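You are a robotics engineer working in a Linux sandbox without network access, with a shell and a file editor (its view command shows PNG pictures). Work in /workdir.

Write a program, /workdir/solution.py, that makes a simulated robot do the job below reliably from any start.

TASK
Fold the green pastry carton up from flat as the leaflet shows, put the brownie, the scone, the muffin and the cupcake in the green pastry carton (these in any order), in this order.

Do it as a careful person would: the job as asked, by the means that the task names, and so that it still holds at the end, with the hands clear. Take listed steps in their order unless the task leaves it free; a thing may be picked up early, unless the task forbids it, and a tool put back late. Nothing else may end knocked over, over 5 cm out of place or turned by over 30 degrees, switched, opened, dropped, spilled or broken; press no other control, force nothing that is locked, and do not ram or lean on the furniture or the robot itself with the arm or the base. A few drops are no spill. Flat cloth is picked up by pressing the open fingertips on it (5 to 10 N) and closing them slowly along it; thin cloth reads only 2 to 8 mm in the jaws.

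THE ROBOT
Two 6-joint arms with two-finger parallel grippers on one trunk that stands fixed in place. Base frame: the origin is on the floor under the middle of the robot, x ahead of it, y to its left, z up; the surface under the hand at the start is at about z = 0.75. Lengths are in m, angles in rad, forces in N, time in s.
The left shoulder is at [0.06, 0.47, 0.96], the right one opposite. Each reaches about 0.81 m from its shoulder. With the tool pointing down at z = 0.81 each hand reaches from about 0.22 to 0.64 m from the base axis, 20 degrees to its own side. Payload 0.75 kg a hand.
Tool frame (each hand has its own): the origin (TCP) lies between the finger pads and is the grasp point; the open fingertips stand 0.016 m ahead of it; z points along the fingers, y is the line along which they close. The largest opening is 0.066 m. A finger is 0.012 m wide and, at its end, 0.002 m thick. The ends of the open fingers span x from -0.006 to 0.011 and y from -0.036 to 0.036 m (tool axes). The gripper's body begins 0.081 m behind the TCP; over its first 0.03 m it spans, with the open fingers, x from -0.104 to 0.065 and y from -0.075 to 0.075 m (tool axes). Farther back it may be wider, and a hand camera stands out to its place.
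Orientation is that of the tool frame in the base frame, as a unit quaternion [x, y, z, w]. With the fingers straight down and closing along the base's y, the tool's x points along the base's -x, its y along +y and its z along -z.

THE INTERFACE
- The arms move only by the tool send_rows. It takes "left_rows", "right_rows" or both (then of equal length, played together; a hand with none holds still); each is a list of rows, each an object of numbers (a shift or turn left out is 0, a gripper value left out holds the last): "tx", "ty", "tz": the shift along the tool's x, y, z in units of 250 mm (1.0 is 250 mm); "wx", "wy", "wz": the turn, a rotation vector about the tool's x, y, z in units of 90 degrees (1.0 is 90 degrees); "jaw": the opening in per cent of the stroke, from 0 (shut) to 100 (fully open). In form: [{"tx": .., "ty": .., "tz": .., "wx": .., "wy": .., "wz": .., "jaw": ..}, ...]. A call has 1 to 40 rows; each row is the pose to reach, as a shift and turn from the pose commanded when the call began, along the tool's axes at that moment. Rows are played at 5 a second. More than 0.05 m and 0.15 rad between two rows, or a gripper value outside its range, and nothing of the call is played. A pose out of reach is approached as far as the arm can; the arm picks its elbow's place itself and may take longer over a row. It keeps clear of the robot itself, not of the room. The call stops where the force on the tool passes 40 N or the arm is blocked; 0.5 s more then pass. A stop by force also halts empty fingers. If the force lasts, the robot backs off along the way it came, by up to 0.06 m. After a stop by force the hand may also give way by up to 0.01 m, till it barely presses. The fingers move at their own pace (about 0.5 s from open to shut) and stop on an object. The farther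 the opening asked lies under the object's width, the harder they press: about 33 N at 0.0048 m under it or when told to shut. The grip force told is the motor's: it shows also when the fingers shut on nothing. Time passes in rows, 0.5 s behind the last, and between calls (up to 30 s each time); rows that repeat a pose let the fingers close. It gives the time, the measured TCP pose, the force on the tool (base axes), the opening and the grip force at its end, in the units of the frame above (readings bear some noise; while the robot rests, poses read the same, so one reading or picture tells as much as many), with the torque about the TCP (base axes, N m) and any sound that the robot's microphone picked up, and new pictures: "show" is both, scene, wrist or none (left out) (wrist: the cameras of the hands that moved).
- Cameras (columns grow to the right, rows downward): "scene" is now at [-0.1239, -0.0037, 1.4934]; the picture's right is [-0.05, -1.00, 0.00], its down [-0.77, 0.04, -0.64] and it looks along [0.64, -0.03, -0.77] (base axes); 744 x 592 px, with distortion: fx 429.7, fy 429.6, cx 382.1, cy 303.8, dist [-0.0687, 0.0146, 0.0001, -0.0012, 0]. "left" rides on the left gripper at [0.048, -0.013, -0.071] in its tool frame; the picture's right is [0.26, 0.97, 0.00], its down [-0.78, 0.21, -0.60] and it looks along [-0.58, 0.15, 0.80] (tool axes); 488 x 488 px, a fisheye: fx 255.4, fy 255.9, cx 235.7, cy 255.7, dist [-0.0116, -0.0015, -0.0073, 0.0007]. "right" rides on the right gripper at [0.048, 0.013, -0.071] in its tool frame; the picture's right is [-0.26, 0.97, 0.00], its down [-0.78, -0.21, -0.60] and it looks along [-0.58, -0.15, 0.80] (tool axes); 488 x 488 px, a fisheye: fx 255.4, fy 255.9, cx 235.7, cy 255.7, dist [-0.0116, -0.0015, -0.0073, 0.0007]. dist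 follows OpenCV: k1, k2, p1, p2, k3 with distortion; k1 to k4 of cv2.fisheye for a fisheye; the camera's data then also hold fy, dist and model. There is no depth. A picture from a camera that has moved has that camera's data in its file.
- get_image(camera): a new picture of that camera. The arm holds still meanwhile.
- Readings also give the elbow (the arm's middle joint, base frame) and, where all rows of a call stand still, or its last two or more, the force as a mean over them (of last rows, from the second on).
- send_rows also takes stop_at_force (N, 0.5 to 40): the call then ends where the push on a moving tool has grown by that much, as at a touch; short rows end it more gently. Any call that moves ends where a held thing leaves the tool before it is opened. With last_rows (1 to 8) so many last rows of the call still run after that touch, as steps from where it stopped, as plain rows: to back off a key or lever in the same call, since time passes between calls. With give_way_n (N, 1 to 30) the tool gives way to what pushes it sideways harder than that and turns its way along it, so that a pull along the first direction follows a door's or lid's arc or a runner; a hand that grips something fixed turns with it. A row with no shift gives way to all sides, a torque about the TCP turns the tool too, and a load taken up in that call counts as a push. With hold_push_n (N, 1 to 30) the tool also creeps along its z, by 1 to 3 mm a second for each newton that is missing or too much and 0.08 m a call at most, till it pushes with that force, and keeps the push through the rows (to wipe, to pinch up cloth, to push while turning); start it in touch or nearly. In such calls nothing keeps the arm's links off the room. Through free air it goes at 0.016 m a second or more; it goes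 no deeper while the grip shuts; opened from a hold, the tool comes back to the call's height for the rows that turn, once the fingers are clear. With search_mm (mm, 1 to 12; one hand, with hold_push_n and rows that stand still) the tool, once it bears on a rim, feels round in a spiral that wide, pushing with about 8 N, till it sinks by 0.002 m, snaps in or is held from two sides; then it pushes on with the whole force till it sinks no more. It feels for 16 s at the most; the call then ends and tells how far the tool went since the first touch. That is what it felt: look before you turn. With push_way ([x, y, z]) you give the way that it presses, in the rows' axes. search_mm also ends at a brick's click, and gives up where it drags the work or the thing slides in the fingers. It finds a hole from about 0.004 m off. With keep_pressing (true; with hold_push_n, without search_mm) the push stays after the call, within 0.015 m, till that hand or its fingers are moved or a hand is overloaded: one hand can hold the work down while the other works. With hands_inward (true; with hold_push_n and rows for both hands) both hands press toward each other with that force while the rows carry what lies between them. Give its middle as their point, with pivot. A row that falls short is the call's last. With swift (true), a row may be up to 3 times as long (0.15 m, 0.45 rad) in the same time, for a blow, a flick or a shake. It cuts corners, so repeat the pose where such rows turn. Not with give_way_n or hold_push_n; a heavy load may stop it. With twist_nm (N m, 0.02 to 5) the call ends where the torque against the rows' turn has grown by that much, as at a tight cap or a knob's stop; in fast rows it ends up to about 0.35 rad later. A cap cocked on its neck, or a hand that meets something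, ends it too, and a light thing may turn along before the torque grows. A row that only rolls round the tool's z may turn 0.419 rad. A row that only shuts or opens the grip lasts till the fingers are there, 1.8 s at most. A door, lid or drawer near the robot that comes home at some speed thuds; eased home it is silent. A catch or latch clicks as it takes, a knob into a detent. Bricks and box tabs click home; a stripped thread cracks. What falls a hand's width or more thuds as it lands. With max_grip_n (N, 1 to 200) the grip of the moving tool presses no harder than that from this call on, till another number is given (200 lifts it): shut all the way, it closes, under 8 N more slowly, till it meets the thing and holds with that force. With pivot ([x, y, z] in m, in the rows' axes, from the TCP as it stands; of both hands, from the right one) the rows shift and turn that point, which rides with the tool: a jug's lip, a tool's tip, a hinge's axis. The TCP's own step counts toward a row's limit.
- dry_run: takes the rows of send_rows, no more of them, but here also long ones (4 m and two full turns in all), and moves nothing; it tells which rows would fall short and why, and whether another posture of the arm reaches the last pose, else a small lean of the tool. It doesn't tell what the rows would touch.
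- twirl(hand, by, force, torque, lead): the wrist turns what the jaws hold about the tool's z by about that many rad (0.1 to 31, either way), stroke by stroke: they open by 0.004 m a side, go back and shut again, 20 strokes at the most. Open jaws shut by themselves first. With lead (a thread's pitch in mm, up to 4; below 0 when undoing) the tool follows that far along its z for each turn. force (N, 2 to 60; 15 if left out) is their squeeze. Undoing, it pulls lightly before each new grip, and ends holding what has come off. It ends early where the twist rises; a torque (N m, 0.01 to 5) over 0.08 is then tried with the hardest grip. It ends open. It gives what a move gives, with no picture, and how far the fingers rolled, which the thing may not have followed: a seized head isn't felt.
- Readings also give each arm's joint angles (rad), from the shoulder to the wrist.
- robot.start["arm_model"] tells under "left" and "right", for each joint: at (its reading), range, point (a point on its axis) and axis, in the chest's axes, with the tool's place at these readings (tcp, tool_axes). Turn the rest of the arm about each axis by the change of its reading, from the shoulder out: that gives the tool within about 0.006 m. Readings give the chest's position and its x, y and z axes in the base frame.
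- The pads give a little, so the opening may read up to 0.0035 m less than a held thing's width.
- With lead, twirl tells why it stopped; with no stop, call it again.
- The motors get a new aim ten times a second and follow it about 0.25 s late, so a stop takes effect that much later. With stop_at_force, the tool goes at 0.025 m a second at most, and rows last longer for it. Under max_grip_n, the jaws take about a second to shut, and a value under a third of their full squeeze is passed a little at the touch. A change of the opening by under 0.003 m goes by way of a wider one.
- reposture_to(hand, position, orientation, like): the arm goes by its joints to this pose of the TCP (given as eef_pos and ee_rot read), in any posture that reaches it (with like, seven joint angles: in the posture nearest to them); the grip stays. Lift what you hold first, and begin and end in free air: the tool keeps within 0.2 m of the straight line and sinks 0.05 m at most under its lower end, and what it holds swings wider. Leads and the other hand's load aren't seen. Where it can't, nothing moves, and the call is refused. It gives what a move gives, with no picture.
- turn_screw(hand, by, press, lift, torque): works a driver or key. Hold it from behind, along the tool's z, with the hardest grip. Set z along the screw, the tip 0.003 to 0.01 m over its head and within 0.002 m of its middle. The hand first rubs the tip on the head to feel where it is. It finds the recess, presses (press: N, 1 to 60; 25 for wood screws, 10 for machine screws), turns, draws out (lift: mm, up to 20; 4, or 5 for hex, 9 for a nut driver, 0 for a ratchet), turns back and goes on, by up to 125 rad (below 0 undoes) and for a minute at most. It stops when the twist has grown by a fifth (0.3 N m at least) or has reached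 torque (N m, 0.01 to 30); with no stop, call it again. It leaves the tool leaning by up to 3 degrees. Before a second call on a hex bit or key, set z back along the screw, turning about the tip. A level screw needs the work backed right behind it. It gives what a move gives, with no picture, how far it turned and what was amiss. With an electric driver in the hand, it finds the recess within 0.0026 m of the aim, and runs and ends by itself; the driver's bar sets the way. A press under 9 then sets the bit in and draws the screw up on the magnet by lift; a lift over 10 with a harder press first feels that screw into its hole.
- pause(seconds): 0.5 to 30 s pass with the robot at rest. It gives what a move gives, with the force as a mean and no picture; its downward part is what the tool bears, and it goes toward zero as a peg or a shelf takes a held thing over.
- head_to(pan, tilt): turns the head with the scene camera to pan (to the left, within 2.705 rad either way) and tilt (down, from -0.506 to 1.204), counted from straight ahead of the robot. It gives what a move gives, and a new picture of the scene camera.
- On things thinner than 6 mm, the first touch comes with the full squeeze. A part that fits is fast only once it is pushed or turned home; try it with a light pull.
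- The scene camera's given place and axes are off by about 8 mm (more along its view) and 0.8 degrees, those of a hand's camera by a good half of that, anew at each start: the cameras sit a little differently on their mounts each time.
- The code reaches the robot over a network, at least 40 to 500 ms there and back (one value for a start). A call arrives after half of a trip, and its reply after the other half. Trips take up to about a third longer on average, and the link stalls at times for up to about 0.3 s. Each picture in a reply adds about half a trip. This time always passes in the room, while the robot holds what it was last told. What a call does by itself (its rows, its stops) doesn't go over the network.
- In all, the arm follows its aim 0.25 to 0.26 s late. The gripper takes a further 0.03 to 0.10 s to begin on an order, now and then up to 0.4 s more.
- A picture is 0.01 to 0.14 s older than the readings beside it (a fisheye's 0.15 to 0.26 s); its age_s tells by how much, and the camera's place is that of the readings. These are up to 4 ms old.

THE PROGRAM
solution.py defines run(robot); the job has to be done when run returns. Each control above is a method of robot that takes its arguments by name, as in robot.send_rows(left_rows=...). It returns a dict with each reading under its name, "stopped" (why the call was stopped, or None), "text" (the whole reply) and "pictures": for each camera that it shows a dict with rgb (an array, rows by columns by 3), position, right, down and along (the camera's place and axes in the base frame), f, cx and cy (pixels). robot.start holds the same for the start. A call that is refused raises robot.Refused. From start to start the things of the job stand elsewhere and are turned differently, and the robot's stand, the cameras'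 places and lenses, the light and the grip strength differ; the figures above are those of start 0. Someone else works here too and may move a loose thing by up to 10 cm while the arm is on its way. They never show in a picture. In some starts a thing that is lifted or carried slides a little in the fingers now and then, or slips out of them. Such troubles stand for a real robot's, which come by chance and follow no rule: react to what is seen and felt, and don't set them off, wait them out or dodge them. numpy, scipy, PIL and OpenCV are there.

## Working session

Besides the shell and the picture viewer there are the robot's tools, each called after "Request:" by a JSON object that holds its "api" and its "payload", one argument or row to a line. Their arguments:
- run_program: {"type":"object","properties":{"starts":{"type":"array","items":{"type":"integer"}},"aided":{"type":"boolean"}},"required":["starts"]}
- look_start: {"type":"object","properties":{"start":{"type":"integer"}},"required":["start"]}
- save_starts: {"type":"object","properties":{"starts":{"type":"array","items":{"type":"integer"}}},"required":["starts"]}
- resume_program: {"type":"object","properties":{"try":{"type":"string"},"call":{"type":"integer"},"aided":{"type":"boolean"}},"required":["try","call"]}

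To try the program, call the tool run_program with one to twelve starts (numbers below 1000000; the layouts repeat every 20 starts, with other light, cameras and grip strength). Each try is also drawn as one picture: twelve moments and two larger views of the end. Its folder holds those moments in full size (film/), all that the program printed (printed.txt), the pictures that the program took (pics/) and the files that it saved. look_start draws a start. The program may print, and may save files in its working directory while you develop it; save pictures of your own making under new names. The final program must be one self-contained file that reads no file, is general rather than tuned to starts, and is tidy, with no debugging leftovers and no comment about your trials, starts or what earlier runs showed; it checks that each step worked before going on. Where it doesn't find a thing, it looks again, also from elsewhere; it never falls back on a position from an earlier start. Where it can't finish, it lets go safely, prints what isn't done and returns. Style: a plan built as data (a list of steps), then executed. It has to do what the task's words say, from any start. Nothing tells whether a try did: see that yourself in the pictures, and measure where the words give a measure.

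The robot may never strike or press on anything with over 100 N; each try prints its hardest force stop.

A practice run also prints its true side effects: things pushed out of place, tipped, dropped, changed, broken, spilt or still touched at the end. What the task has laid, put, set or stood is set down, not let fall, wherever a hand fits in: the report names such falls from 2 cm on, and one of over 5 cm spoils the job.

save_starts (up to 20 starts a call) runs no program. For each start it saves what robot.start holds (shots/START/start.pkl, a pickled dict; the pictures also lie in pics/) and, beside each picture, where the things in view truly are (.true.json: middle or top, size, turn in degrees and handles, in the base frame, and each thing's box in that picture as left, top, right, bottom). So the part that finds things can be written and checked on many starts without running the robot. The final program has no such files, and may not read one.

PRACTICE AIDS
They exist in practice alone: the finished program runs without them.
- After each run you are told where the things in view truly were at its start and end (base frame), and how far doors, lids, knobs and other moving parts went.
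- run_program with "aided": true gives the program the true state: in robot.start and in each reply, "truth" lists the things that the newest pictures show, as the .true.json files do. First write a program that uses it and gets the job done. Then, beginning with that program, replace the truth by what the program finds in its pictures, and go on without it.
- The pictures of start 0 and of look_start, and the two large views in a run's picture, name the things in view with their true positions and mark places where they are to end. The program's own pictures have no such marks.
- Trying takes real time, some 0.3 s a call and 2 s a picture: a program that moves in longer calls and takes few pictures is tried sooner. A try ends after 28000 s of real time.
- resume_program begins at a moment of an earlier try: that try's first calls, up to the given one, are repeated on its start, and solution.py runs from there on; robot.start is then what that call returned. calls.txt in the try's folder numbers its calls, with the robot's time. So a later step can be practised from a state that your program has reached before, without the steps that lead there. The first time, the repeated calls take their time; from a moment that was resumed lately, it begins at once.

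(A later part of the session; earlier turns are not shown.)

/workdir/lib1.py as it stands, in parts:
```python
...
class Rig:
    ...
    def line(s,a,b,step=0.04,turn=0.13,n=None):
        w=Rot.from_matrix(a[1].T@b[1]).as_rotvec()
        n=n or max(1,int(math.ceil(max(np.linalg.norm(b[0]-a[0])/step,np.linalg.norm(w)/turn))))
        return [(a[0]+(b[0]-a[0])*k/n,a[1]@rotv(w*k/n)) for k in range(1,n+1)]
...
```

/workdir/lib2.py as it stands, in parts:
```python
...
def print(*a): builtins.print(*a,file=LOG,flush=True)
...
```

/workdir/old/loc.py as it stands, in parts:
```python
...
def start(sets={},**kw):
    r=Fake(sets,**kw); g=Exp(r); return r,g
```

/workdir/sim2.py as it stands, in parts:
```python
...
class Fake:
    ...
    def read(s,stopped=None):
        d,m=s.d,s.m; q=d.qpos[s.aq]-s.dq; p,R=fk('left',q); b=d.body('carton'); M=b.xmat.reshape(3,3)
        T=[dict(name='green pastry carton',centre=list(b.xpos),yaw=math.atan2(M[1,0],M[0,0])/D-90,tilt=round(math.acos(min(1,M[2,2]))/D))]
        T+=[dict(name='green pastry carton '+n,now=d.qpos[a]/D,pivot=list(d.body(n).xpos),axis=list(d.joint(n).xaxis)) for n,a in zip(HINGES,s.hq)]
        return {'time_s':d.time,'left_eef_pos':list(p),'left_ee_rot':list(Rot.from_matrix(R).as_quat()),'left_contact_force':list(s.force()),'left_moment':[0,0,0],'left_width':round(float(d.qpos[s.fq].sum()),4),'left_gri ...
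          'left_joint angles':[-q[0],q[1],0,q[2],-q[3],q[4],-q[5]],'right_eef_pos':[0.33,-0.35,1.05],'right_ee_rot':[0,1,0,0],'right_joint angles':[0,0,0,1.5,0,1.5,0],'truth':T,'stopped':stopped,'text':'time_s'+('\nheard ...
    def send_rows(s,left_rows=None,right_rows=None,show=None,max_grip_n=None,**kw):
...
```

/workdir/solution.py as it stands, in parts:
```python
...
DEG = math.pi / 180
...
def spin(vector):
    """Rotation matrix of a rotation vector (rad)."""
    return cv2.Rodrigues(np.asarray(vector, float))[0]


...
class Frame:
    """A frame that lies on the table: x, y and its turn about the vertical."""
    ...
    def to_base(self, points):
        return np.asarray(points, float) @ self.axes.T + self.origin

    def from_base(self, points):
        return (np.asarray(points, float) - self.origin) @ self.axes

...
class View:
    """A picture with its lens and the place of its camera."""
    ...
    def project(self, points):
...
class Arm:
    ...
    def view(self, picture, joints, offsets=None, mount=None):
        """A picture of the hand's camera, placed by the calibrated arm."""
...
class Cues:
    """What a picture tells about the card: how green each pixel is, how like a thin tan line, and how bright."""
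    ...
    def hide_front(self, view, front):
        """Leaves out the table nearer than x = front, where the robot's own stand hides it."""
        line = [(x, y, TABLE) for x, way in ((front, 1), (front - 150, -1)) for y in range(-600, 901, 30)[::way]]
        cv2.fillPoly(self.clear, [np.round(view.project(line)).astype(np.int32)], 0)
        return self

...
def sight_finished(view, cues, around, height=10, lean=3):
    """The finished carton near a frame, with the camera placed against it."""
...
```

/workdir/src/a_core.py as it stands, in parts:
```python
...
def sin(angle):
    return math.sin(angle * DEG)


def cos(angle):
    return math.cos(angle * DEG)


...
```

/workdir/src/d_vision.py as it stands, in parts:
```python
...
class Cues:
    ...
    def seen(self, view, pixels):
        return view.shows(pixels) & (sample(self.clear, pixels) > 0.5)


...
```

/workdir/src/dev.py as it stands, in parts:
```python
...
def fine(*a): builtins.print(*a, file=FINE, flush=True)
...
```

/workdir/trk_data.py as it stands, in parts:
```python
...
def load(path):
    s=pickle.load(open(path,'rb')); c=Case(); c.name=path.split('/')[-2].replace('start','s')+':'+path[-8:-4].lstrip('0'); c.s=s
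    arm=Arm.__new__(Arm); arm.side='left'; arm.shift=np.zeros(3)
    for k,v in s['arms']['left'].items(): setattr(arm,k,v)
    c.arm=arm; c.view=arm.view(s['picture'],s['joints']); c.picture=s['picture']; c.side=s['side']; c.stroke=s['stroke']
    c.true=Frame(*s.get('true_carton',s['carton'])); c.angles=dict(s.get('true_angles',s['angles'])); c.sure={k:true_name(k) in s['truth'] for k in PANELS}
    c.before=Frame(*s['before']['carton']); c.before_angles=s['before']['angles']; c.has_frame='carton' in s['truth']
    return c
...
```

View /workdir/v/a.png

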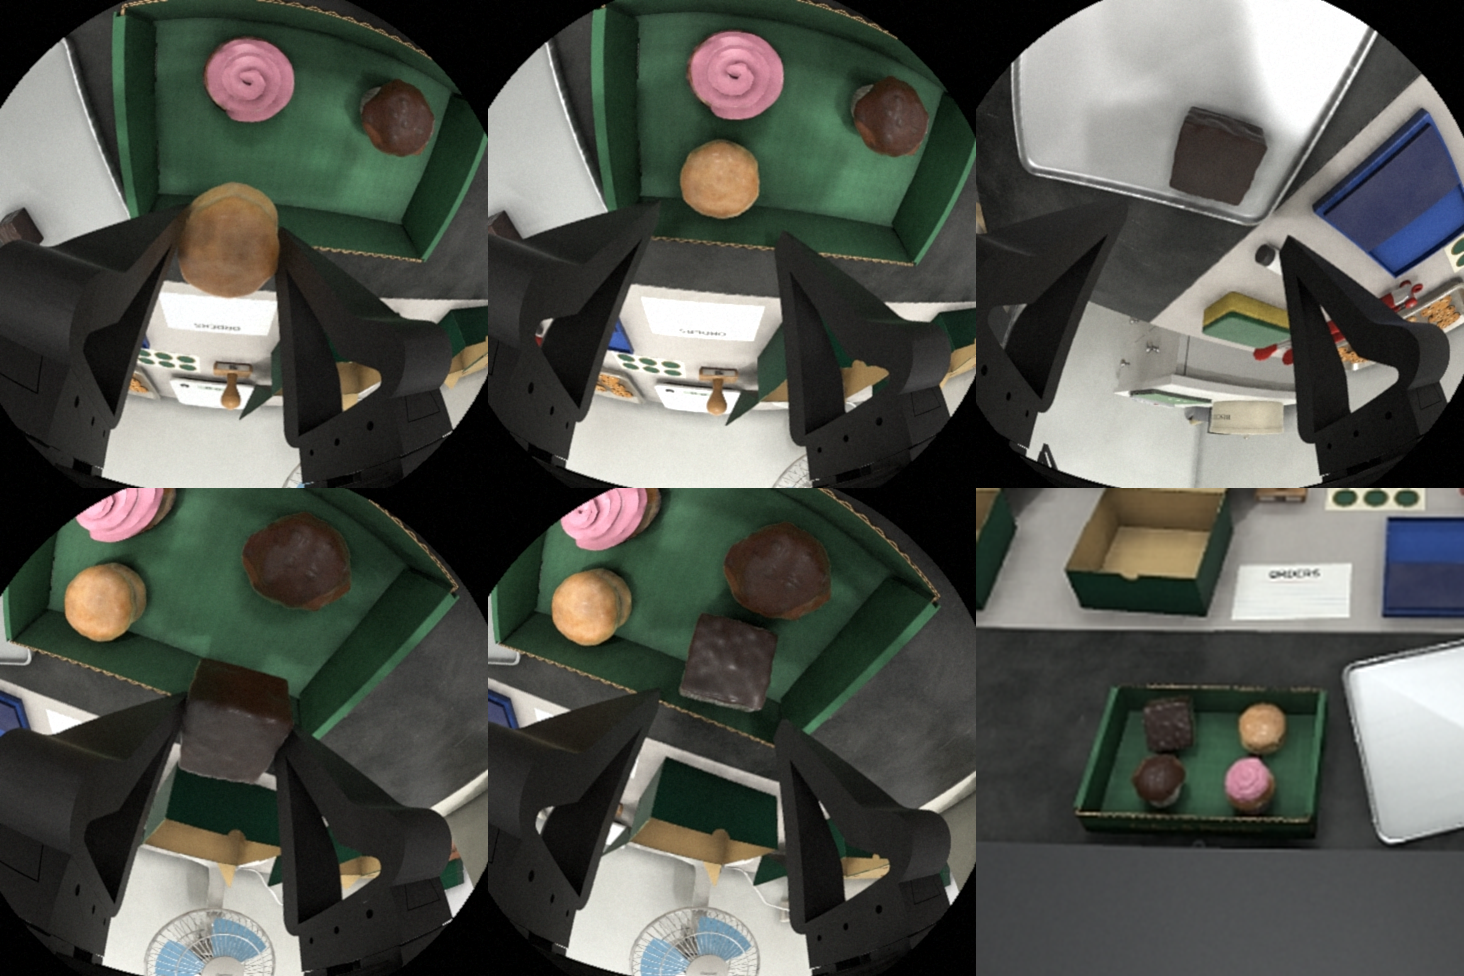

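```bash
cd /workdir; python3 - <<'E'
from PIL import Image, ImageDraw
import glob,json,numpy as np
W=Image.new('RGB',(1500,1000))
for i,s in enumerate([203,211,217,200,201,207,208,209,210,213,214,218]):
    fs=sorted(f for f in glob.glob('/workdir/runs/068_start%d/pics/*.png'%s) if 'scene' not in f)[-3:]
    for j,f in enumerate(fs[1:]):
        im=Image.open(f).convert('RGB').crop((110,80,360,330)).point(lambda v:255*(v/255)**0.7)
        d=json.load(open(f[:-3]+'json'))
        ImageDraw.Draw(im).text((3,3),'%d %s z%.0f'%(s,f.split('/')[-1],d['position'][2]*1e3),fill='yellow')
        k=i*2+j; W.paste(im,(k%6*250,k//6*250))
W.save('/workdir/v/a.png')
for n in (478,484,492): print(open('/workdir/runs/068_start203/pics/%d_left.json'%n).read().replace('\n','').replace('  ','')[:600])
E
```

```text
{"position": [0.3488, -0.0077, 0.8859], "right": [0.8674, 0.4967, -0.0309], "down": [0.3179, -0.5052, 0.8023], "along": [0.3829, -0.7057, -0.5961], "f": 255.4, "cx": 235.7, "cy": 255.7, "fy": 255.9, "dist": [-0.0116, -0.0015, -0.0073, 0.0007], "model": "fisheye", "age_s": 0.179}
{"position": [0.2483, 0.2079, 0.8892], "right": [-0.3615, 0.9268, -0.1018], "down": [0.5214, 0.2915, 0.802], "along": [0.7729, 0.2369, -0.5885], "f": 255.4, "cx": 235.7, "cy": 255.7, "fy": 255.9, "dist": [-0.0116, -0.0015, -0.0073, 0.0007], "model": "fisheye", "age_s": 0.185}
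{"position": [0.2446, 0.2097, 0.8893], "right": [-0.3644, 0.9246, -0.1116], "down": [0.5149, 0.2998, 0.8031], "along": [0.776, 0.2352, -0.5852], "f": 255.4, "cx": 235.7, "cy": 255.7, "fy": 255.9, "dist": [-0.0116, -0.0015, -0.0073, 0.0007], "model": "fisheye", "age_s": 0.164}
```

View /workdir/v/a.png

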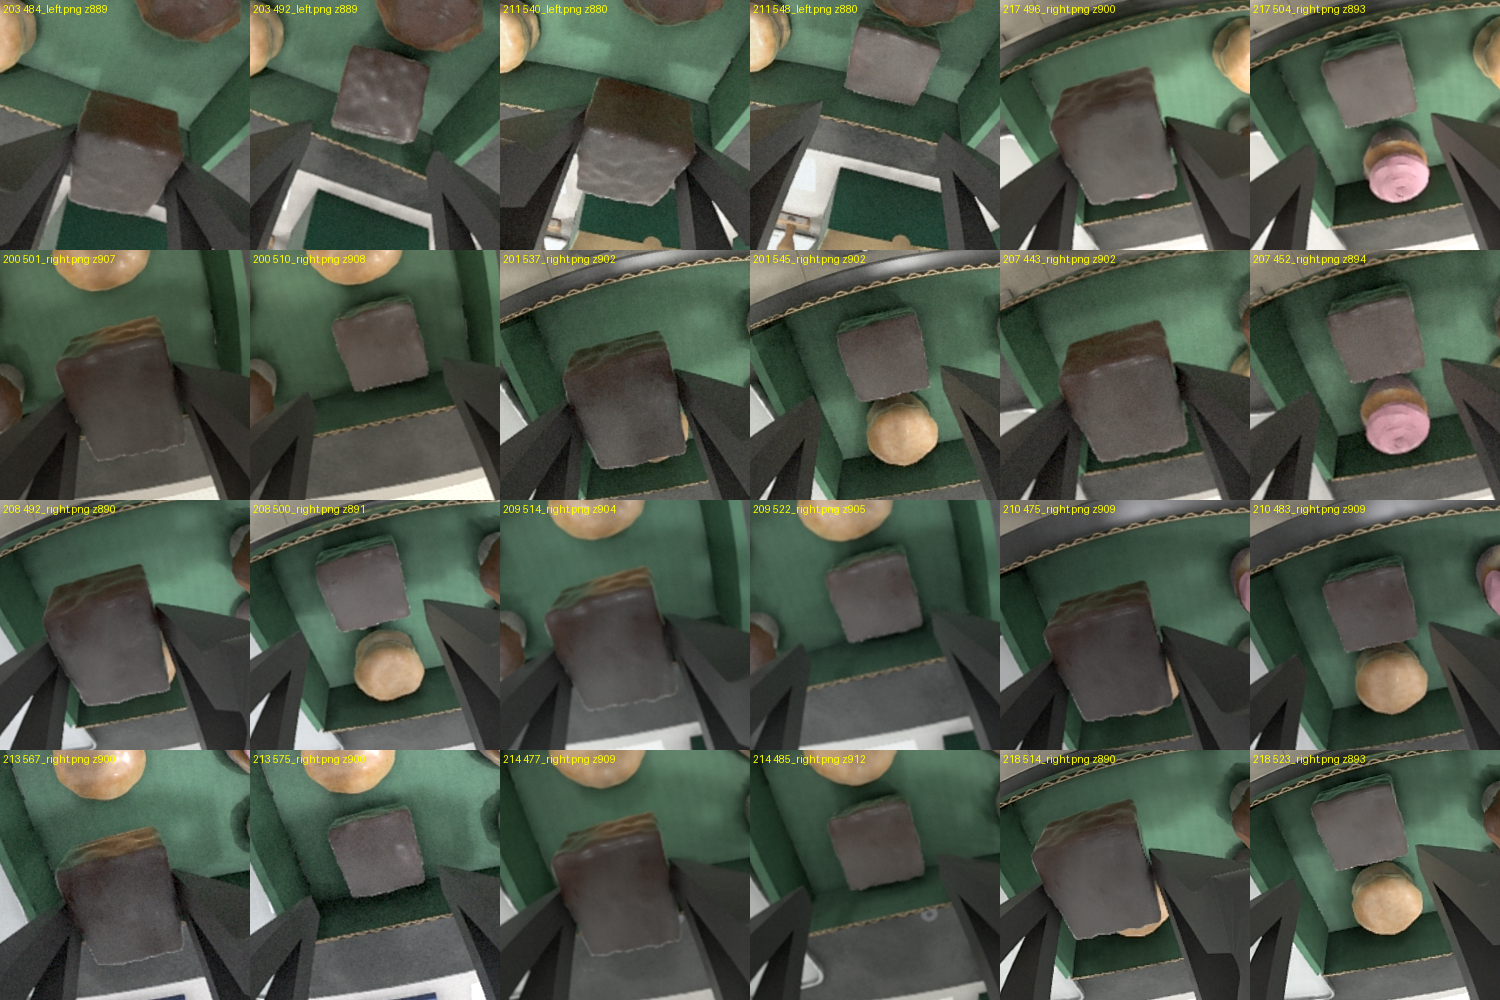

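```bash
cd /workdir; python3 - <<'E'
from PIL import Image, ImageDraw
W=Image.new('RGB',(1440,1440//2*2))
for k,(s,n,c) in enumerate([(203,484,(160,150)),(211,540,(160,140)),(203,492,(170,100)),(211,548,(180,70))]):
    im=Image.open('/workdir/runs/068_start%d/pics/%d_left.png'%(s,n)).convert('RGB').crop((c[0],c[1],c[0]+180,c[1]+180)).point(lambda v:255*(v/255)**0.6).resize((720,720),Image.BICUBIC)
    d=ImageDraw.Draw(im)
    for x in range(0,180,20):
        d.line([(x*4,0),(x*4,8)],fill='yellow'); d.text((x*4+2,8),str(c[0]+x),fill='yellow'); d.line([(0,x*4),(8,x*4)],fill='yellow'); d.text((10,x*4),str(c[1]+x),fill='yellow')
    W.paste(im,(k%2*720,k//2*720))
W.save('/workdir/v/a.png')
E
```

```text
(no output)
```

View /workdir/v/a.png

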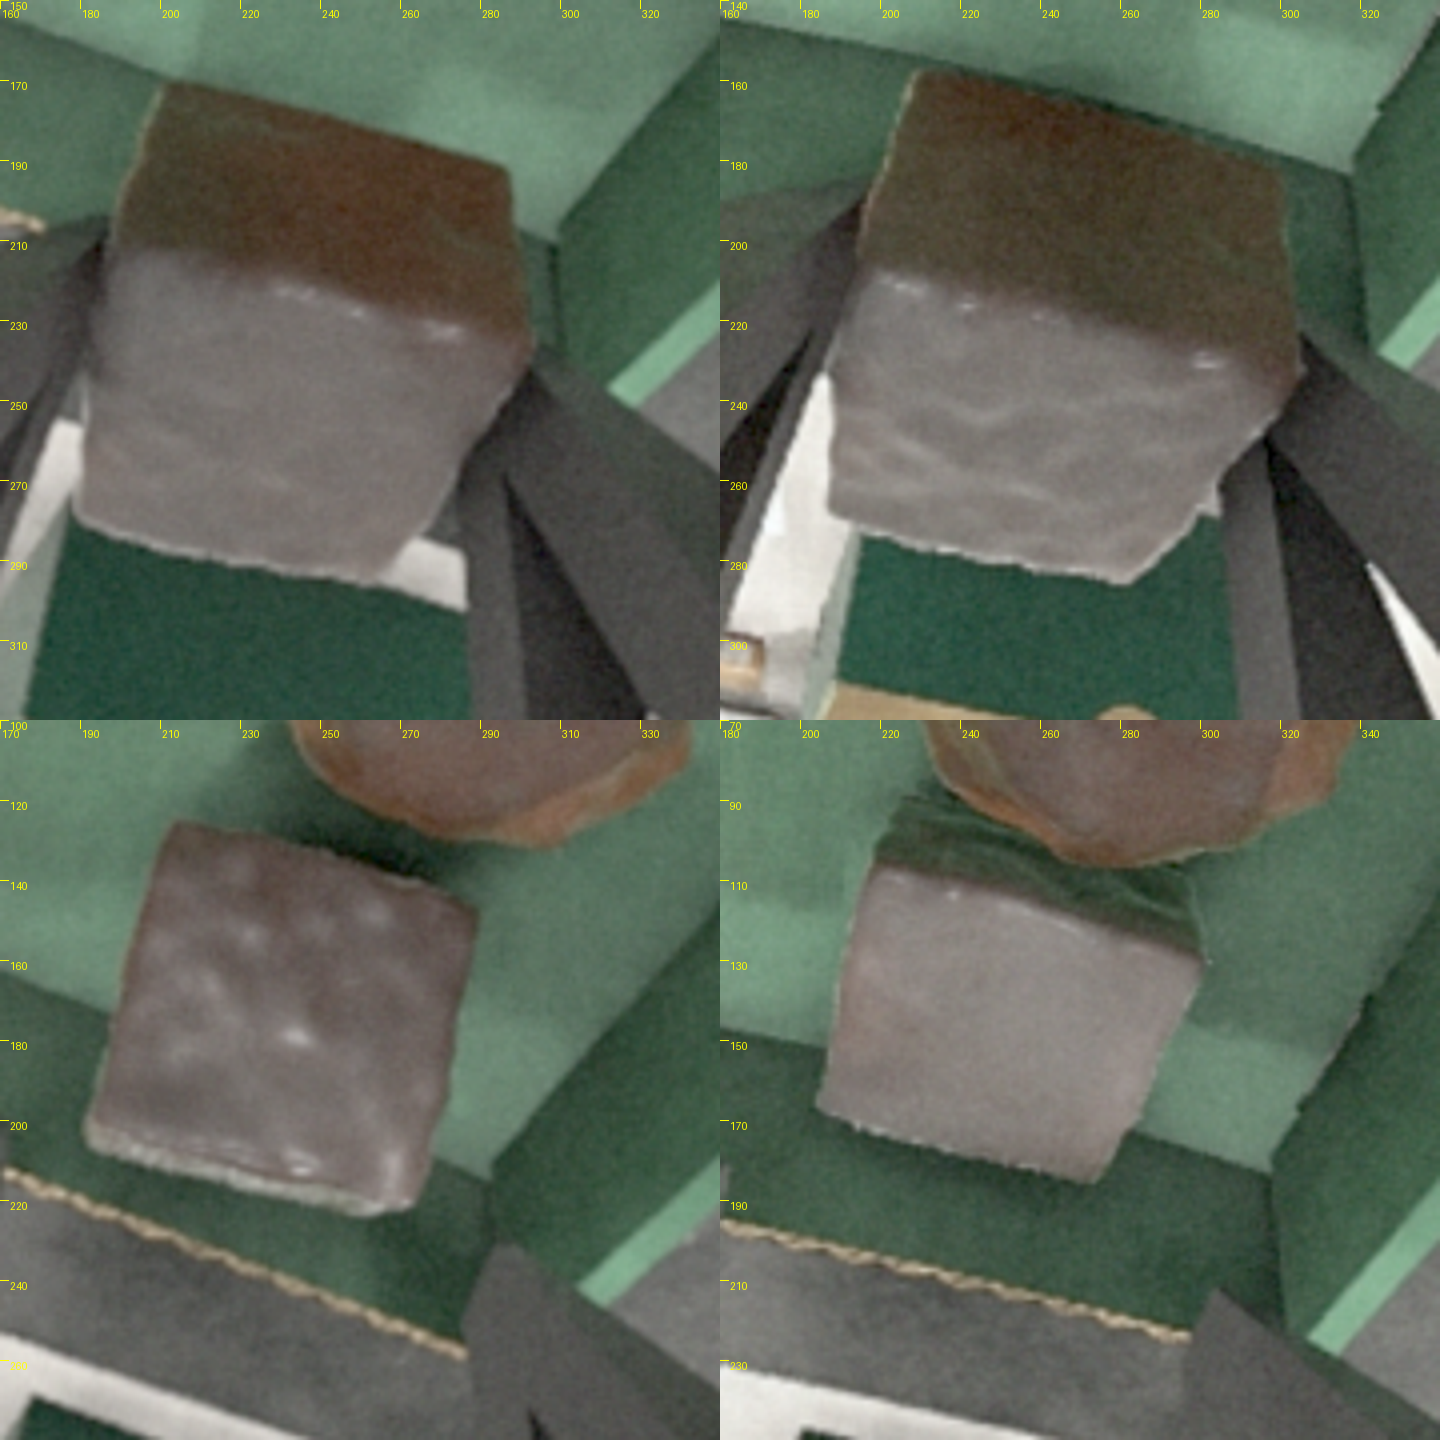

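```bash
cd /workdir; cat > t30.py <<'E'
exec(open('solution.py').read())
import json
from PIL import Image
np.set_printoptions(suppress=True,precision=1)
def pic(s,n,cam='left'):
    d=json.load(open('runs/068_start%d/pics/%d_%s.json'%(s,n,cam))); d['rgb']=np.array(Image.open('runs/068_start%d/pics/%d_%s.png'%(s,n,cam)).convert('RGB')); return d
h=19.5
top=[(-h,-h,13),(-h,h,13),(h,h,13),(h,-h,13)]; bot=[(-h,-h,-13),(-h,h,-13)]
if __name__=='__main__':
  for s,n,C,P,Q in [(203,484,(286,199),bot+top,[(201,170),(288,192),(188,211),(293,235),(253,295),(178,279)]),(211,540,(285,158),bot+top,[(209,157),(300,183),(194,205),(305,232),(261,286),(187,268)]),
    (203,492,(286,199),top,[(213,125),(290,147),(273,220),(191,201)]),(211,548,(285,158),top,[(218,105),(300,130),(273,186),(204,167)])]:
    p=pic(s,n); v=View(p); c=Cues(p,'left').hide_front(v,190)
    cv2.fillConvexPoly(c.clear,cv2.convexHull(np.int32(Q)),0)
    fit=sight_finished(v,c,Frame(*C)); P=np.array(P,float)
    f=least_squares(lambda x:(fit.view.project(fit.carton.to_base(P@spin(x[3:]*DEG).T+x[:3]))-Q).ravel(),[30,42,60,0,0,0])
    print(s,n,'share %.2f'%fit.share,'cam',fit.carton.from_base(fit.view.place),'brownie',f.x,'rms %.1f'%np.sqrt(2*f.cost/len(P)))
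E
python3 t30.py
```

```text
203 484 share 0.48 cam [-35.2  17.  139.8] brownie [42.3 42.9 65.8 -1.5 -4.4  8.5] rms 3.3
211 540 share 0.53 cam [-42.5  31.3 133.3] brownie [41.3 44.2 68.5 -0.8 -4.5 -1.8] rms 3.4
203 492 share 0.75 cam [-41.7  20.1 138.3] brownie [ 32.   43.6  28.8   5.4 -50.   10.6] rms 0.7
211 548 share 0.71 cam [-43.4  29.4 133.8] brownie [31.2 41.4 15.2  1.8 -0.8 -0.1] rms 0.3
```

```bash
cd /workdir; grep -A22 "put the muffin" runs/067_start115/fine.txt | sed -E 's/ W [0-9?].*//' | cut -c1-130; cat > t31.py <<'E'
import re,glob,numpy as np,math
np.set_printoptions(suppress=True,precision=1,linewidth=200)
PA=dict(cupcake=(16,28),muffin=(17,29),scone=(9,17),brownie=(8,15))
def arr(s): return np.array(s.split(),float)
rows=[]
for f in sorted(glob.glob('runs/06[67]_*/fine.txt')):
    L=open(f).read().split('\n'); poses=[]; seen=None
    for l in L:
        m=re.match(r'\s+#(\d+) n\d+ t\d+ \[(.*?)\] \[(.*?)\] w(\S+)',l)
        if m: poses.append((arr(m[2])+arr(m[3]))/2); d=arr(m[3])-arr(m[2]); across=d/np.linalg.norm(d+1e-9)
        m=re.search(r'find_close (\w+) \S+ (\w+) \[(.*?)\] true\?? \[(.*?)\] foot(\d)',l)
        if m:
            if m[5]=='4': seen=(m[1],m[2],arr(m[3]),arr(m[4]))
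            elif seen and 'T' in dir() and T is not None:
                print('%-14s %s %-7s lean%2d  inhand read %5.1f true %5.1f dz %4.1f | descent u err %s | final err %s seen %s'%(f[5:-9],seen[0][0],seen[1],lean,*ih,desc,arr(m[4])-T,arr(m[3])-T)); rows.append((lean,ih[0],ih[1],desc[-1],(arr(m[4])-T)[0])); T=None
        m=re.search(r'take\s+(\w+) yaw(\S+) lean(\d+)',l)
        if m:
            lean=int(m[3]); tips,mid=PA[seen[1]]; p=poses[-2]; fw=np.array([across[1],-across[0]]); 
            yaw=float(m[2]); fw*=np.sign(fw@[math.cos(math.radians(yaw)),math.sin(math.radians(yaw))])
            bey=(mid-tips)*math.tan(math.radians(lean))
            ih=((seen[2]-p[:2])@fw+bey,(seen[3]-p[:2])@fw+bey,p[2]-4-tips)
        m=re.search(r'set_down True yaw(\S+) at \[(.*?)\]',l)
        if m:
            T=arr(m[2]); yaw=float(m[1]); desc=np.array([q[0]-T[0]-bey*math.cos(math.radians(yaw)) for q in poses[-9:-2]])
R=np.array(rows); print(R.mean(0),R.std(0)); print('resid', (R[:,4]-R[:,3]-R[:,1]).mean(),(R[:,4]-R[:,3]-R[:,1]).std(), (R[:,4]-R[:,3]-R[:,2]).mean(),(R[:,4]-R[:,3]-R[:,2]).std())
E
python3 t31.py
```

```text
== put the muffin in the carton #347 t919 real 1324
   #348 n8 t922 [ -17.6 -215.9   67.3] [  33.3 -174.    67.3] w65.9 g0 F-9,18,1
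 #348 t922 find_close left 4.1 muffin [   8. -191.] true [   5. -188.] foot4 tilt0
   #349 n2 t924 [ -13.8 -209.3   63.5] [  42.9 -175.8   63.9] w65.9 g0 F9,-18,-2
   #350 n3 t926 [ -15.5 -210.4   52.6] [  41.6 -177.5   52.6] w65.9 g0 F-4,7,2
   #351 n5 t928 [ -14.7 -211.5   24.6] [  42.5 -178.8   24.7] w65.9 g0 F-1,2,3
   #352 n6 t931 [  -2.1 -201.5   19.3] [  29.  -183.5   19.4] w35.9 g4 F-3,4,1
   #353 n5 t933 [  -1.3 -201.8   66.6] [  28.3 -184.5   66.6] w34.3 g6 F0,-1,-5
 #353 t933 take  left yaw-60 lean23 w34.3 g6.4
   #354 n18 t938 [-20.2  23.3  74.1] [-20.1  57.6  73.7] w34.3 g5 F4,-9,-3
   sight 0.55
 #354 t938 find_carton_past 1.6 w34.3 g5.3
   #355 n1 t940 [-19.9  24.2  74.1] [-19.8  58.5  73.7] w34.3 g6 F-5,6,2
   #356 n3 t942 [-19.2  24.2  66.3] [-19.2  58.5  66.1] w34.3 g6 F1,-2,3
   #357 n3 t943 [-18.1  24.4  51.1] [-18.1  58.7  50.9] w34.3 g5 F-0,-1,4
   #358 n3 t944 [-17.7  23.8  39. ] [-17.7  58.1  38.8] w34.3 g6 F0,-2,4
   #359 n3 t946 [-17.9  24.6  28. ] [-18.   58.9  27.8] w34.3 g6 F0,-1,3
   #360 n3 t947 [-18.   25.3  17.1] [-18.2  59.6  17. ] w34.3 g6 F0,-1,4
   #361 n4 t949 [-18.   18.3  16.8] [-18.2  68.5  16.8] w50.2 g0 F0,0,3
   #362 n7 t951 [-19.8  16.   68.7] [-19.9  66.2  68.3] w50.2 g0 F-1,1,-4
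 #362 t951 set_down True yaw0 at [-24.  42.]
 #362 t951 find_close left 4.0 muffin [-20.  42.] true [-22.  45.] foot2 tilt0
  shares 55
066_start20    r cupcake lean 0  inhand read   2.3 true   2.3 dz -0.4 | descent u err [-0.9 -1.2 -1.4 -2.1 -2.1 -2.3 -2. ] | final err [0. 0.] seen [ 2. -1.]
066_start20    r muffin  lean 0  inhand read   1.6 true  -0.4 dz -1.8 | descent u err [-0.1 -1.   0.4  0.4  0.6  0.6  1.1] | final err [ 5. -2.] seen [ 4. -2.]
066_start20    r scone   lean 0  inhand read   1.5 true   1.5 dz -1.5 | descent u err [-3.5 -0.6 -1.9 -2.2 -2.1 -2.1 -2.1] | final err [ 0. -2.] seen [ 3. -2.]
066_start20    r brownie lean 0  inhand read   2.2 true   1.5 dz -2.2 | descent u err [-2.9 -2.2 -1.1 -0.1 -0.3 -0.4 -0.2] | final err [ 6. -3.] seen [ 6. -3.]
066_start28    l cupcake lean30  inhand read  -1.1 true  -4.0 dz  3.5 | descent u err [4.3 1.3 1.8 0.9 1.1 1.5 1.4] | final err [ 2. -1.] seen [0. 0.]
066_start28    l muffin  lean16  inhand read  -0.3 true  -3.0 dz -3.5 | descent u err [ 1.7  0.6  1.5 -1.2 -0.6 -0.5 -0.3] | final err [-2. -1.] seen [0. 0.]
066_start28    r scone   lean23  inhand read   0.2 true  -1.0 dz  0.2 | descent u err [-0.9 -2.5 -1.7  0.8  0.1 -0.3  0.2] | final err [ 1. -3.] seen [ 3. -1.]
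066_start28    r brownie lean 8  inhand read  -1.2 true  -1.3 dz -2.8 | descent u err [-1.4 -1.7 -2.  -1.8 -2.  -2.  -3. ] | final err [-2.  1.] seen [0. 0.]
066_start33    l cupcake lean 8  inhand read   4.1 true   5.1 dz -2.4 | descent u err [-3.1 -1.6 -1.3 -1.6  0.4  0.4  1.3] | final err [12.  2.] seen [3. 1.]
066_start33    l muffin  lean30  inhand read   2.1 true   0.3 dz -4.0 | descent u err [-1.7 -1.  -1.3 -0.9  0.2 -0.9 -0.4] | final err [2. 1.] seen [5. 1.]
066_start33    r scone   lean 0  inhand read   0.3 true  -0.4 dz  0.2 | descent u err [-4.2 -4.  -5.4 -3.4 -2.6 -2.4 -2.1] | final err [-3. -2.] seen [-1. -1.]
066_start33    r brownie lean 0  inhand read   0.3 true  -0.5 dz -0.9 | descent u err [-2.6 -2.9 -1.5 -1.  -1.  -1.  -1. ] | final err [ 0. -1.] seen [ 1. -1.]
067_start102   r cupcake lean23  inhand read   4.3 true   1.2 dz -2.7 | descent u err [-1.7 -1.2 -2.  -0.8 -0.2  0.2  0.1] | final err [5. 1.] seen [2. 0.]
067_start102   l muffin  lean16  inhand read   1.5 true   1.5 dz -2.4 | descent u err [0.4 0.7 1.5 0.8 1.5 1.4 1.4] | final err [2. 0.] seen [ 2. -2.]
067_start102   r scone   lean 0  inhand read  -0.2 true  -4.8 dz -1.2 | descent u err [-0.1 -0.4 -0.6  1.   1.8  1.8  1.8] | final err [2. 1.] seen [1. 1.]
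067_start102   r brownie lean 0  inhand read   2.0 true   1.0 dz -2.8 | descent u err [-0.1 -0.5 -0.2 -0.8 -0.4 -0.4 -0.6] | final err [-1.  0.] seen [0. 0.]
067_start104   l cupcake lean16  inhand read  -0.6 true  -2.7 dz  3.1 | descent u err [0.2 1.6 1.7 0.4 0.6 0.6 1.1] | final err [ 1. -1.] seen [0. 1.]
067_start104   l muffin  lean 8  inhand read   0.6 true   0.6 dz -2.1 | descent u err [-0.2  0.1  0.2  0.5  0.8  1.   0.1] | final err [7. 2.] seen [3. 0.]
067_start104   r scone   lean 0  inhand read   2.1 true   3.4 dz -0.9 | descent u err [-0.3 -1.1 -2.7  0.1  0.1  0.1  0. ] | final err [1. 1.] seen [4. 1.]
067_start104   r brownie lean 0  inhand read  -0.5 true  -2.3 dz -1.4 | descent u err [ 0.8 -0.8 -0.1 -0.1  1.2  1.8  1.9] | final err [ 3. -2.] seen [ 4. -1.]
067_start105   r cupcake lean 0  inhand read   2.7 true   9.1 dz -1.9 | descent u err [-1.9  0.2 -0.3 -0.6 -0.6 -1.1 -1.2] | final err [ 2. -2.] seen [ 2. -1.]
067_start105   r muffin  lean 0  inhand read   2.7 true   4.8 dz -0.1 | descent u err [-3.8 -0.6  0.4 -0.2  0.2  0.1  1.1] | final err [ 7. -2.] seen [ 4. -1.]
067_start105   r scone   lean 8  inhand read   1.2 true   2.5 dz -1.7 | descent u err [-2.3 -1.2 -1.  -3.2 -3.2 -3.  -3.1] | final err [0. 0.] seen [0. 1.]
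067_start105   r brownie lean 0  inhand read   0.4 true   3.3 dz -0.9 | descent u err [-2.7 -1.9 -1.4 -2.7 -2.6 -3.4 -3.3] | final err [-2. -2.] seen [ 0. -1.]
067_start106   l cupcake lean16  inhand read   0.6 true  -1.0 dz -3.6 | descent u err [-1.3 -0.4 -0.7  0.2 -0.1 -0.  -0.8] | final err [0. 0.] seen [-1.  1.]
067_start106   l muffin  lean 8  inhand read   1.5 true   1.6 dz -1.9 | descent u err [-0.3  0.1  1.   0.4 -0.4  0.   0.2] | final err [1. 0.] seen [1. 0.]
067_start106   r scone   lean 0  inhand read   2.6 true   0.4 dz -0.9 | descent u err [-1.2 -1.8 -1.1 -1.4 -1.8 -1.6 -0.9] | final err [-1.  1.] seen [0. 1.]
067_start106   r brownie lean 8  inhand read  -0.2 true  -1.2 dz  0.3 | descent u err [-1.4 -0.8 -1.3 -0.9 -1.2 -1.3 -1.5] | final err [-1. -1.] seen [0. 0.]
067_start112   r cupcake lean 0  inhand read   1.2 true  -2.1 dz -1.5 | descent u err [-1.4 -1.1 -1.7 -0.9 -0.7  0.2 -0.3] | final err [-1.  2.] seen [-1.  1.]
067_start112   r muffin  lean 0  inhand read  -0.5 true   0.2 dz -0.9 | descent u err [-1.6 -2.8 -2.  -1.7 -0.5 -0.4 -0.2] | final err [3. 3.] seen [1. 4.]
067_start112   r scone   lean16  inhand read  -0.2 true  -0.2 dz -0.8 | descent u err [-0.2 -1.3 -1.7 -1.  -0.3 -0.6 -1. ] | final err [-2.  2.] seen [-1.  3.]
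067_start112   r brownie lean 8  inhand read   1.8 true   2.4 dz -2.7 | descent u err [ 1.1  0.6  1.2  1.4  0.1 -0.2  0.1] | final err [2. 1.] seen [5. 1.]
067_start115   l cupcake lean30  inhand read   1.0 true   4.0 dz  1.2 | descent u err [-3.1 -2.7 -2.3 -1.1 -0.4  0.1  0.6] | final err [6. 3.] seen [5. 2.]
067_start115   l muffin  lean23  inhand read   1.0 true  -3.1 dz -1.6 | descent u err [-1.2 -0.9 -0.3  0.8  1.2  1.   0.8] | final err [2. 3.] seen [4. 0.]
067_start115   r scone   lean16  inhand read   0.9 true  -4.6 dz -1.3 | descent u err [-0.1 -2.9 -2.  -0.9  0.7  1.3  0.9] | final err [ 6. -1.] seen [6. 0.]
067_start115   r brownie lean 0  inhand read   2.3 true   5.5 dz -4.2 | descent u err [-0.1  0.2  0.2 -0.1  0.1 -0.1 -0.1] | final err [-1.  0.] seen [-1.  0.]
067_start116   r cupcake lean 0  inhand read   2.6 true   4.0 dz -1.7 | descent u err [-0.8  0.3 -1.3  0.1  0.1  0.1  0.2] | final err [0. 2.] seen [1. 3.]
067_start116   r muffin  lean 0  inhand read   0.0 true  -0.6 dz -0.8 | descent u err [-0.7 -1.8 -1.4 -0.2 -0.4 -0.1 -0.4] | final err [0. 3.] seen [-2.  2.]
067_start116   r scone   lean 0  inhand read   1.9 true   0.6 dz -2.4 | descent u err [-0.6 -0.4 -1.6 -1.2 -1.4 -1.1 -1.4] | final err [-2.  3.] seen [-2.  4.]
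067_start116   r brownie lean 0  inhand read   0.4 true  -2.9 dz -1.2 | descent u err [ 0.1  0.1 -0.4 -0.1 -0.1 -0.4 -0.2] | final err [0. 2.] seen [-2.  1.]
067_start119   r cupcake lean 0  inhand read   1.6 true   5.3 dz -0.6 | descent u err [-1.2 -0.4 -0.7 -0.9 -0.5 -0.9 -0.4] | final err [ 2. -1.] seen [ 3. -1.]
067_start119   r muffin  lean 0  inhand read   3.5 true   4.9 dz -1.8 | descent u err [ 1.3 -0.3 -0.3 -0.6 -0.5 -0.4 -0.6] | final err [ 4. -1.] seen [3. 0.]
067_start119   r scone   lean 0  inhand read   1.6 true   2.8 dz -1.1 | descent u err [-0.6 -0.9  0.1 -0.6 -0.9 -1.5 -1.2] | final err [ 2. -1.] seen [ 3. -1.]
067_start119   r brownie lean 8  inhand read   1.7 true   4.8 dz -1.0 | descent u err [ 0.2  0.8  0.3  0.  -0.3 -0.1 -1.2] | final err [ 4. -1.] seen [7. 0.]
[ 7.2  1.2  0.9 -0.3  1.6] [9.6 1.3 3.  1.2 3. ]
resid 0.7613828558034565 2.235215928307204 1.1055533727088362 3.0744436675071456
```

```bash
cd /workdir; cp solution.py old/solution_final1.py; cat > solution.py <<'E'
import numpy as np
from scipy.spatial.transform import Rotation
np.set_printoptions(suppress=True, precision=1)
def tell(tag, r):
    T = {x['name']: x for x in r.get('truth') or []}
    c = T.get('green pastry carton'); b = T.get('brownie'); m = T.get('muffin')
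    f = lambda t: t and (np.array(t['centre']) * 1e3, t.get('yaw'), t.get('tilt'))
    print(tag, 'tcp', np.array(r['left_eef_pos']) * 1e3, 'w', r['left_width'], 'g', r['left_gripper_force'], 'F', r['left_contact_force'], 'brownie', f(b), 'carton', f(c), 'muffin', f(m))
def run(robot):
    tell('start', robot.start)
    R = Rotation.from_quat(robot.start['left_ee_rot']).as_matrix(); print(R.round(2).tolist())
    tell('now', robot.send_rows(left_rows=[{}], show='wrist'))
    for k in range(7):
        d = R.T @ np.array([0, 0, -7.0]) / 250
        row = dict(zip(('tx', 'ty', 'tz'), map(float, d)))
        tell('down%d' % k, robot.send_rows(left_rows=[row, row], show='wrist'))
E
```

```text
(no output)
```

Request:
{"api": "resume_program", "payload": {
  "try": "068_start203",
  "call": 429,
  "aided": true
}}

```text
start 203: the program ran to its end; ended at 1092 s after 8 calls; force stops 1, the hardest at 40 N; side effects: mini brownie is still touched; picture: runs/069_start203/film.png
truly, at the start (base frame, m): green pastry carton middle [0.333, 0.318, 0.751], turned -99.0 degrees; brownie middle [0.384, -0.059, 0.767], turned -76.0 degrees; green pastry carton inside top [0.337, 0.318, 0.752], turned -99.0 degrees; scone middle [0.297, -0.082, 0.77], turned -66.0 degrees; muffin middle [0.274, 0.005, 0.776], turned -61.0 degrees; cupcake middle [0.361, 0.028, 0.78], turned -71.0 degrees; open cake box middle [0.528, 0.305, 0.784], turned -94.0 degrees; green pastry carton back wall middle [0.414, 0.306, 0.751], turned to 0.0 degrees (shut 90.0, open 0.0); green pastry carton left back ear middle [0.432, 0.429, 0.751], turned to 0.0 degrees (shut 90.0, open 0.0); green pastry carton left outer wall middle [0.352, 0.439, 0.751], turned to 0.0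 degrees (shut 90.0, open 0.0); steel platter middle [0.329, -0.027, 0.755], turned -76.0 degrees; green pastry carton left wall top middle [0.356, 0.462, 0.751], turned to 0.0 degrees (shut 90.0, open 0.0); green pastry carton left inner wall middle [0.36, 0.485, 0.751], turned to 0.0 degrees (shut 90.0, open 0.0); green pastry carton front wall middle [0.252, 0.331, 0.751], turned to 0.0 degrees (shut 90.0, open 0.0); right open cake box left dust flap middle [0.658, 0.374, 0.811], turned to 61.3 degrees (shut 89.0, open 0.0); green pastry carton left front ear middle [0.273, 0.454, 0.751], turned to 0.0 degrees (shut 90.0, open 0.0)
truly, at the end (base frame, m): green pastry carton middle [0.286, 0.199, 0.751], turned -91.0 degrees; brownie middle [0.32, 0.242, 0.777], turned 10.0 degrees; green pastry carton inside top [0.29, 0.199, 0.752], turned -91.0 degrees; scone middle [0.321, 0.156, 0.768], turned -37.0 degrees; muffin middle [0.263, 0.24, 0.774], turned -20.0 degrees; cupcake middle [0.26, 0.158, 0.778], turned -31.0 degrees; green pastry carton back wall middle [0.348, 0.198, 0.772], turned to 88.3 degrees (shut 90.0, open 0.0); green pastry carton left inner wall middle [0.287, 0.295, 0.772], turned to 90.0 degrees (shut 90.0, open 0.0); green pastry carton left wall top middle [0.287, 0.298, 0.793], turned to 89.0 degrees (shut 90.0, open 0.0); green pastry carton left front ear middle [0.251, 0.298, 0.773], turned to 89.5 degrees (shut 90.0, open 0.0); green pastry carton front wall middle [0.223, 0.2, 0.772], turned to 85.2 degrees (shut 90.0, open 0.0); green pastry carton right back ear middle [0.32, 0.1, 0.771], turned to 89.5 degrees (shut 90.0, open 0.0); green pastry carton right inner wall middle [0.285, 0.103, 0.772], turned to 92.0 degrees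 (shut 90.0, open 0.0); green pastry carton right wall top middle [0.285, 0.1, 0.793], turned to 88.3 degrees (shut 90.0, open 0.0); green pastry carton right outer wall middle [0.285, 0.098, 0.772], turned to 89.4 degrees (shut 90.0, open 0.0); order card middle [0.5, 0.15, 0.75], turned -88.0 degrees
truly, parts that move: green pastry carton back wall turns from 90 (shut) to 0 (open) degrees: 0 at the start, 0 to 152.3 on the way, 88.3 at the end; green pastry carton left back ear turns from 90 (shut) to 0 (open) degrees: 0 at the start, -29.1 to 148.4 on the way, 89.5 at the end; green pastry carton left outer wall turns from 90 (shut) to 0 (open) degrees: 0 at the start, -8.5 to 117.6 on the way, 89.3 at the end; green pastry carton left wall top turns from 90 (shut) to 0 (open) degrees: 0 at the start, -0.4 to 89.1 on the way, 89 at the end; green pastry carton left inner wall turns from 90 (shut) to 0 (open) degrees: 0 at the start, -0.1 to 107.8 on the way, 90 at the end; green pastry carton front wall turns from 90 (shut) to 0 (open) degrees: 0 at the start, 0 to 153.8 on the way, 85.2 at the end; right open cake box left dust flap turns from 89 (shut) to 0 (open) degrees: 61.3 at the start, 61.3 to 61.3 on the way, 61.3 at the end; green pastry carton left front ear turns from 90 (shut) to 0 (open) degrees: 0 at the start, -41.2 to 145.7 on the way, 89.5 at the end
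start tcp [311.8 232.3 823.3] w 0.0365 g 4.6 F [-1.6, 0.3, 3.6] brownie (array([319., 244., 810.]), 10.0, 0) carton (array([284., 198., 751.]), -90.0, 0) muffin (array([261., 239., 774.]), -20.0, 0)
[[-0.94, -0.12, 0.31], [-0.12, 0.99, 0.02], [-0.31, -0.02, -0.95]]
now tcp [311.8 232.4 823.2] w 0.0365 g 4.8 F [-1.1, -0.3, 3.2] brownie (array([319., 244., 810.]), 10.0, 0) carton (array([284., 198., 751.]), -90.0, 0) muffin (array([261., 239., 774.]), -20.0, 0)
down0 tcp [312.8 231.3 817.3] w 0.0365 g 4.7 F [0.1, -1.1, 4.6] brownie (array([320., 243., 805.]), 10.0, 2) carton (array([284., 198., 751.]), -90.0, 0) muffin (array([261., 239., 774.]), -20.0, 0)
down1 tcp [313.2 230.8 810.7] w 0.0365 g 4.2 F [0.9, -2.0, 5.0] brownie (array([320., 242., 800.]), 10.0, 15) carton (array([285., 199., 751.]), -91.0, 0) muffin (array([262., 240., 774.]), -20.0, 0)
down2 tcp [313.5 230.7 803.3] w 0.0365 g 4.3 F [1.8, -2.4, 4.9] brownie (array([320., 242., 794.]), 11.0, 30) carton (array([286., 199., 751.]), -91.0, 0) muffin (array([263., 240., 774.]), -20.0, 0)
down3 tcp [313.6 230.9 795.9] w 0.0365 g 4.3 F [1.3, -2.3, 5.0] brownie (array([320., 242., 787.]), 11.0, 43) carton (array([286., 199., 751.]), -91.0, 0) muffin (array([263., 240., 774.]), -20.0, 0)
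down4 tcp [313.5 231.  789. ] w 0.0365 g 4.0 F [0.7, -1.0, 4.8] brownie (array([320., 243., 781.]), 11.0, 46) carton (array([286., 199., 751.]), -91.0, 0) muffin (array([263., 240., 774.]), -20.0, 0)
down5 tcp [314.  230.9 782.5] w 0.0365 g 4.6 F [0.8, -1.7, 7.7] brownie (array([320., 243., 777.]), 10.0, 46) carton (array([286., 199., 751.]), -91.0, 0) muffin (array([263., 240., 774.]), -20.0, 0)
down6 tcp [314.2 230.4 776.3] w 0.0365 g 4.4 F [0.3, -1.5, 6.9] brownie (array([320., 242., 777.]), 10.0, 45) carton (array([286., 199., 751.]), -91.0, 0) muffin (array([263., 240., 774.]), -20.0, 0)
```

```bash
cd /workdir; cp old/solution_final1.py solution.py; python3 - <<'E'
import json,glob
for s in (0,3,7,13):
    t=json.load(open('shots/%d/pics/000_scene.true.json'%s)); t=t if isinstance(t,list) else t['things']
    for x in t:
        if x['name'] in('brownie','scone','muffin','cupcake') and (s==0 or x['name']=='brownie') or s==0 and x['name'] in ('green pastry carton','green pastry carton inside top'): print(s,{k:v for k,v in x.items() if k not in('box',)})
E
grep -h "take " runs/06[67]*/log.txt | awk '{print $(NF-1)}' | sort | uniq -c | tr '\n' ' '; ls runs/069_start203/pics; python3 - <<'E'
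from PIL import Image
import glob
fs=sorted(glob.glob('/workdir/runs/069_start203/pics/*left.png'))[-8:]
W=Image.new('RGB',(1440,720))
for i,f in enumerate(fs):
    W.paste(Image.open(f).convert('RGB').crop((120,110,360,350)).point(lambda v:255*(v/255)**0.7).resize((360,360),Image.BICUBIC),(i%4*360,i//4*360))
W.save('/workdir/v/a.png')
E
```

```text
0 {'name': 'green pastry carton', 'centre': [0.287, 0.125, 0.751], 'size': [0.201, 0.122, 0.002], 'yaw': -83.0, 'tilt': 0, 'foot_top_z': [0.75, 0.752]}
0 {'name': 'brownie', 'centre': [0.363, -0.296, 0.767], 'size': [0.044, 0.044, 0.026], 'yaw': -105.0, 'tilt': 0, 'foot_top_z': [0.754, 0.78]}
0 {'name': 'scone', 'centre': [0.276, -0.274, 0.77], 'size': [0.045, 0.045, 0.032], 'yaw': -95.0, 'tilt': 0, 'foot_top_z': [0.754, 0.786]}
0 {'name': 'muffin', 'centre': [0.299, -0.187, 0.776], 'size': [0.045, 0.045, 0.045], 'yaw': -90.0, 'tilt': 0, 'foot_top_z': [0.754, 0.799]}
0 {'name': 'cupcake', 'centre': [0.386, -0.209, 0.78], 'size': [0.043, 0.042, 0.051], 'yaw': -100.0, 'tilt': 0, 'foot_top_z': [0.754, 0.805]}
3 {'name': 'brownie', 'centre': [0.384, -0.059, 0.767], 'size': [0.044, 0.044, 0.026], 'yaw': -76.0, 'tilt': 0, 'foot_top_z': [0.754, 0.78]}
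7 {'name': 'brownie', 'centre': [0.422, -0.161, 0.767], 'size': [0.044, 0.044, 0.026], 'yaw': -101.0, 'tilt': 0, 'foot_top_z': [0.754, 0.78]}
13 {'name': 'brownie', 'centre': [0.38, -0.105, 0.767], 'size': [0.044, 0.044, 0.026], 'yaw': -9.0, 'tilt': 0, 'foot_top_z': [0.754, 0.78]}
      1 w33.3       1 w33.9       3 w34.2       1 w34.3       2 w34.6       1 w34.7       1 w34.8       1 w34.9       1 w35.0       2 w35.1       2 w35.4       1 w35.5       2 w35.7       1 w35.9       2 w36.0       2 w36.1       1 w36.2       2 w36.4       2 w36.5       6 w36.7       3 w36.9       3 w37.0       1 w37.2       2 w37.4 489_left.json
489_left.png
490_left.json
490_left.png
491_left.json
491_left.png
492_left.json
492_left.png
493_left.json
493_left.png
494_left.json
494_left.png
495_left.json
495_left.png
496_left.json
496_left.png
```

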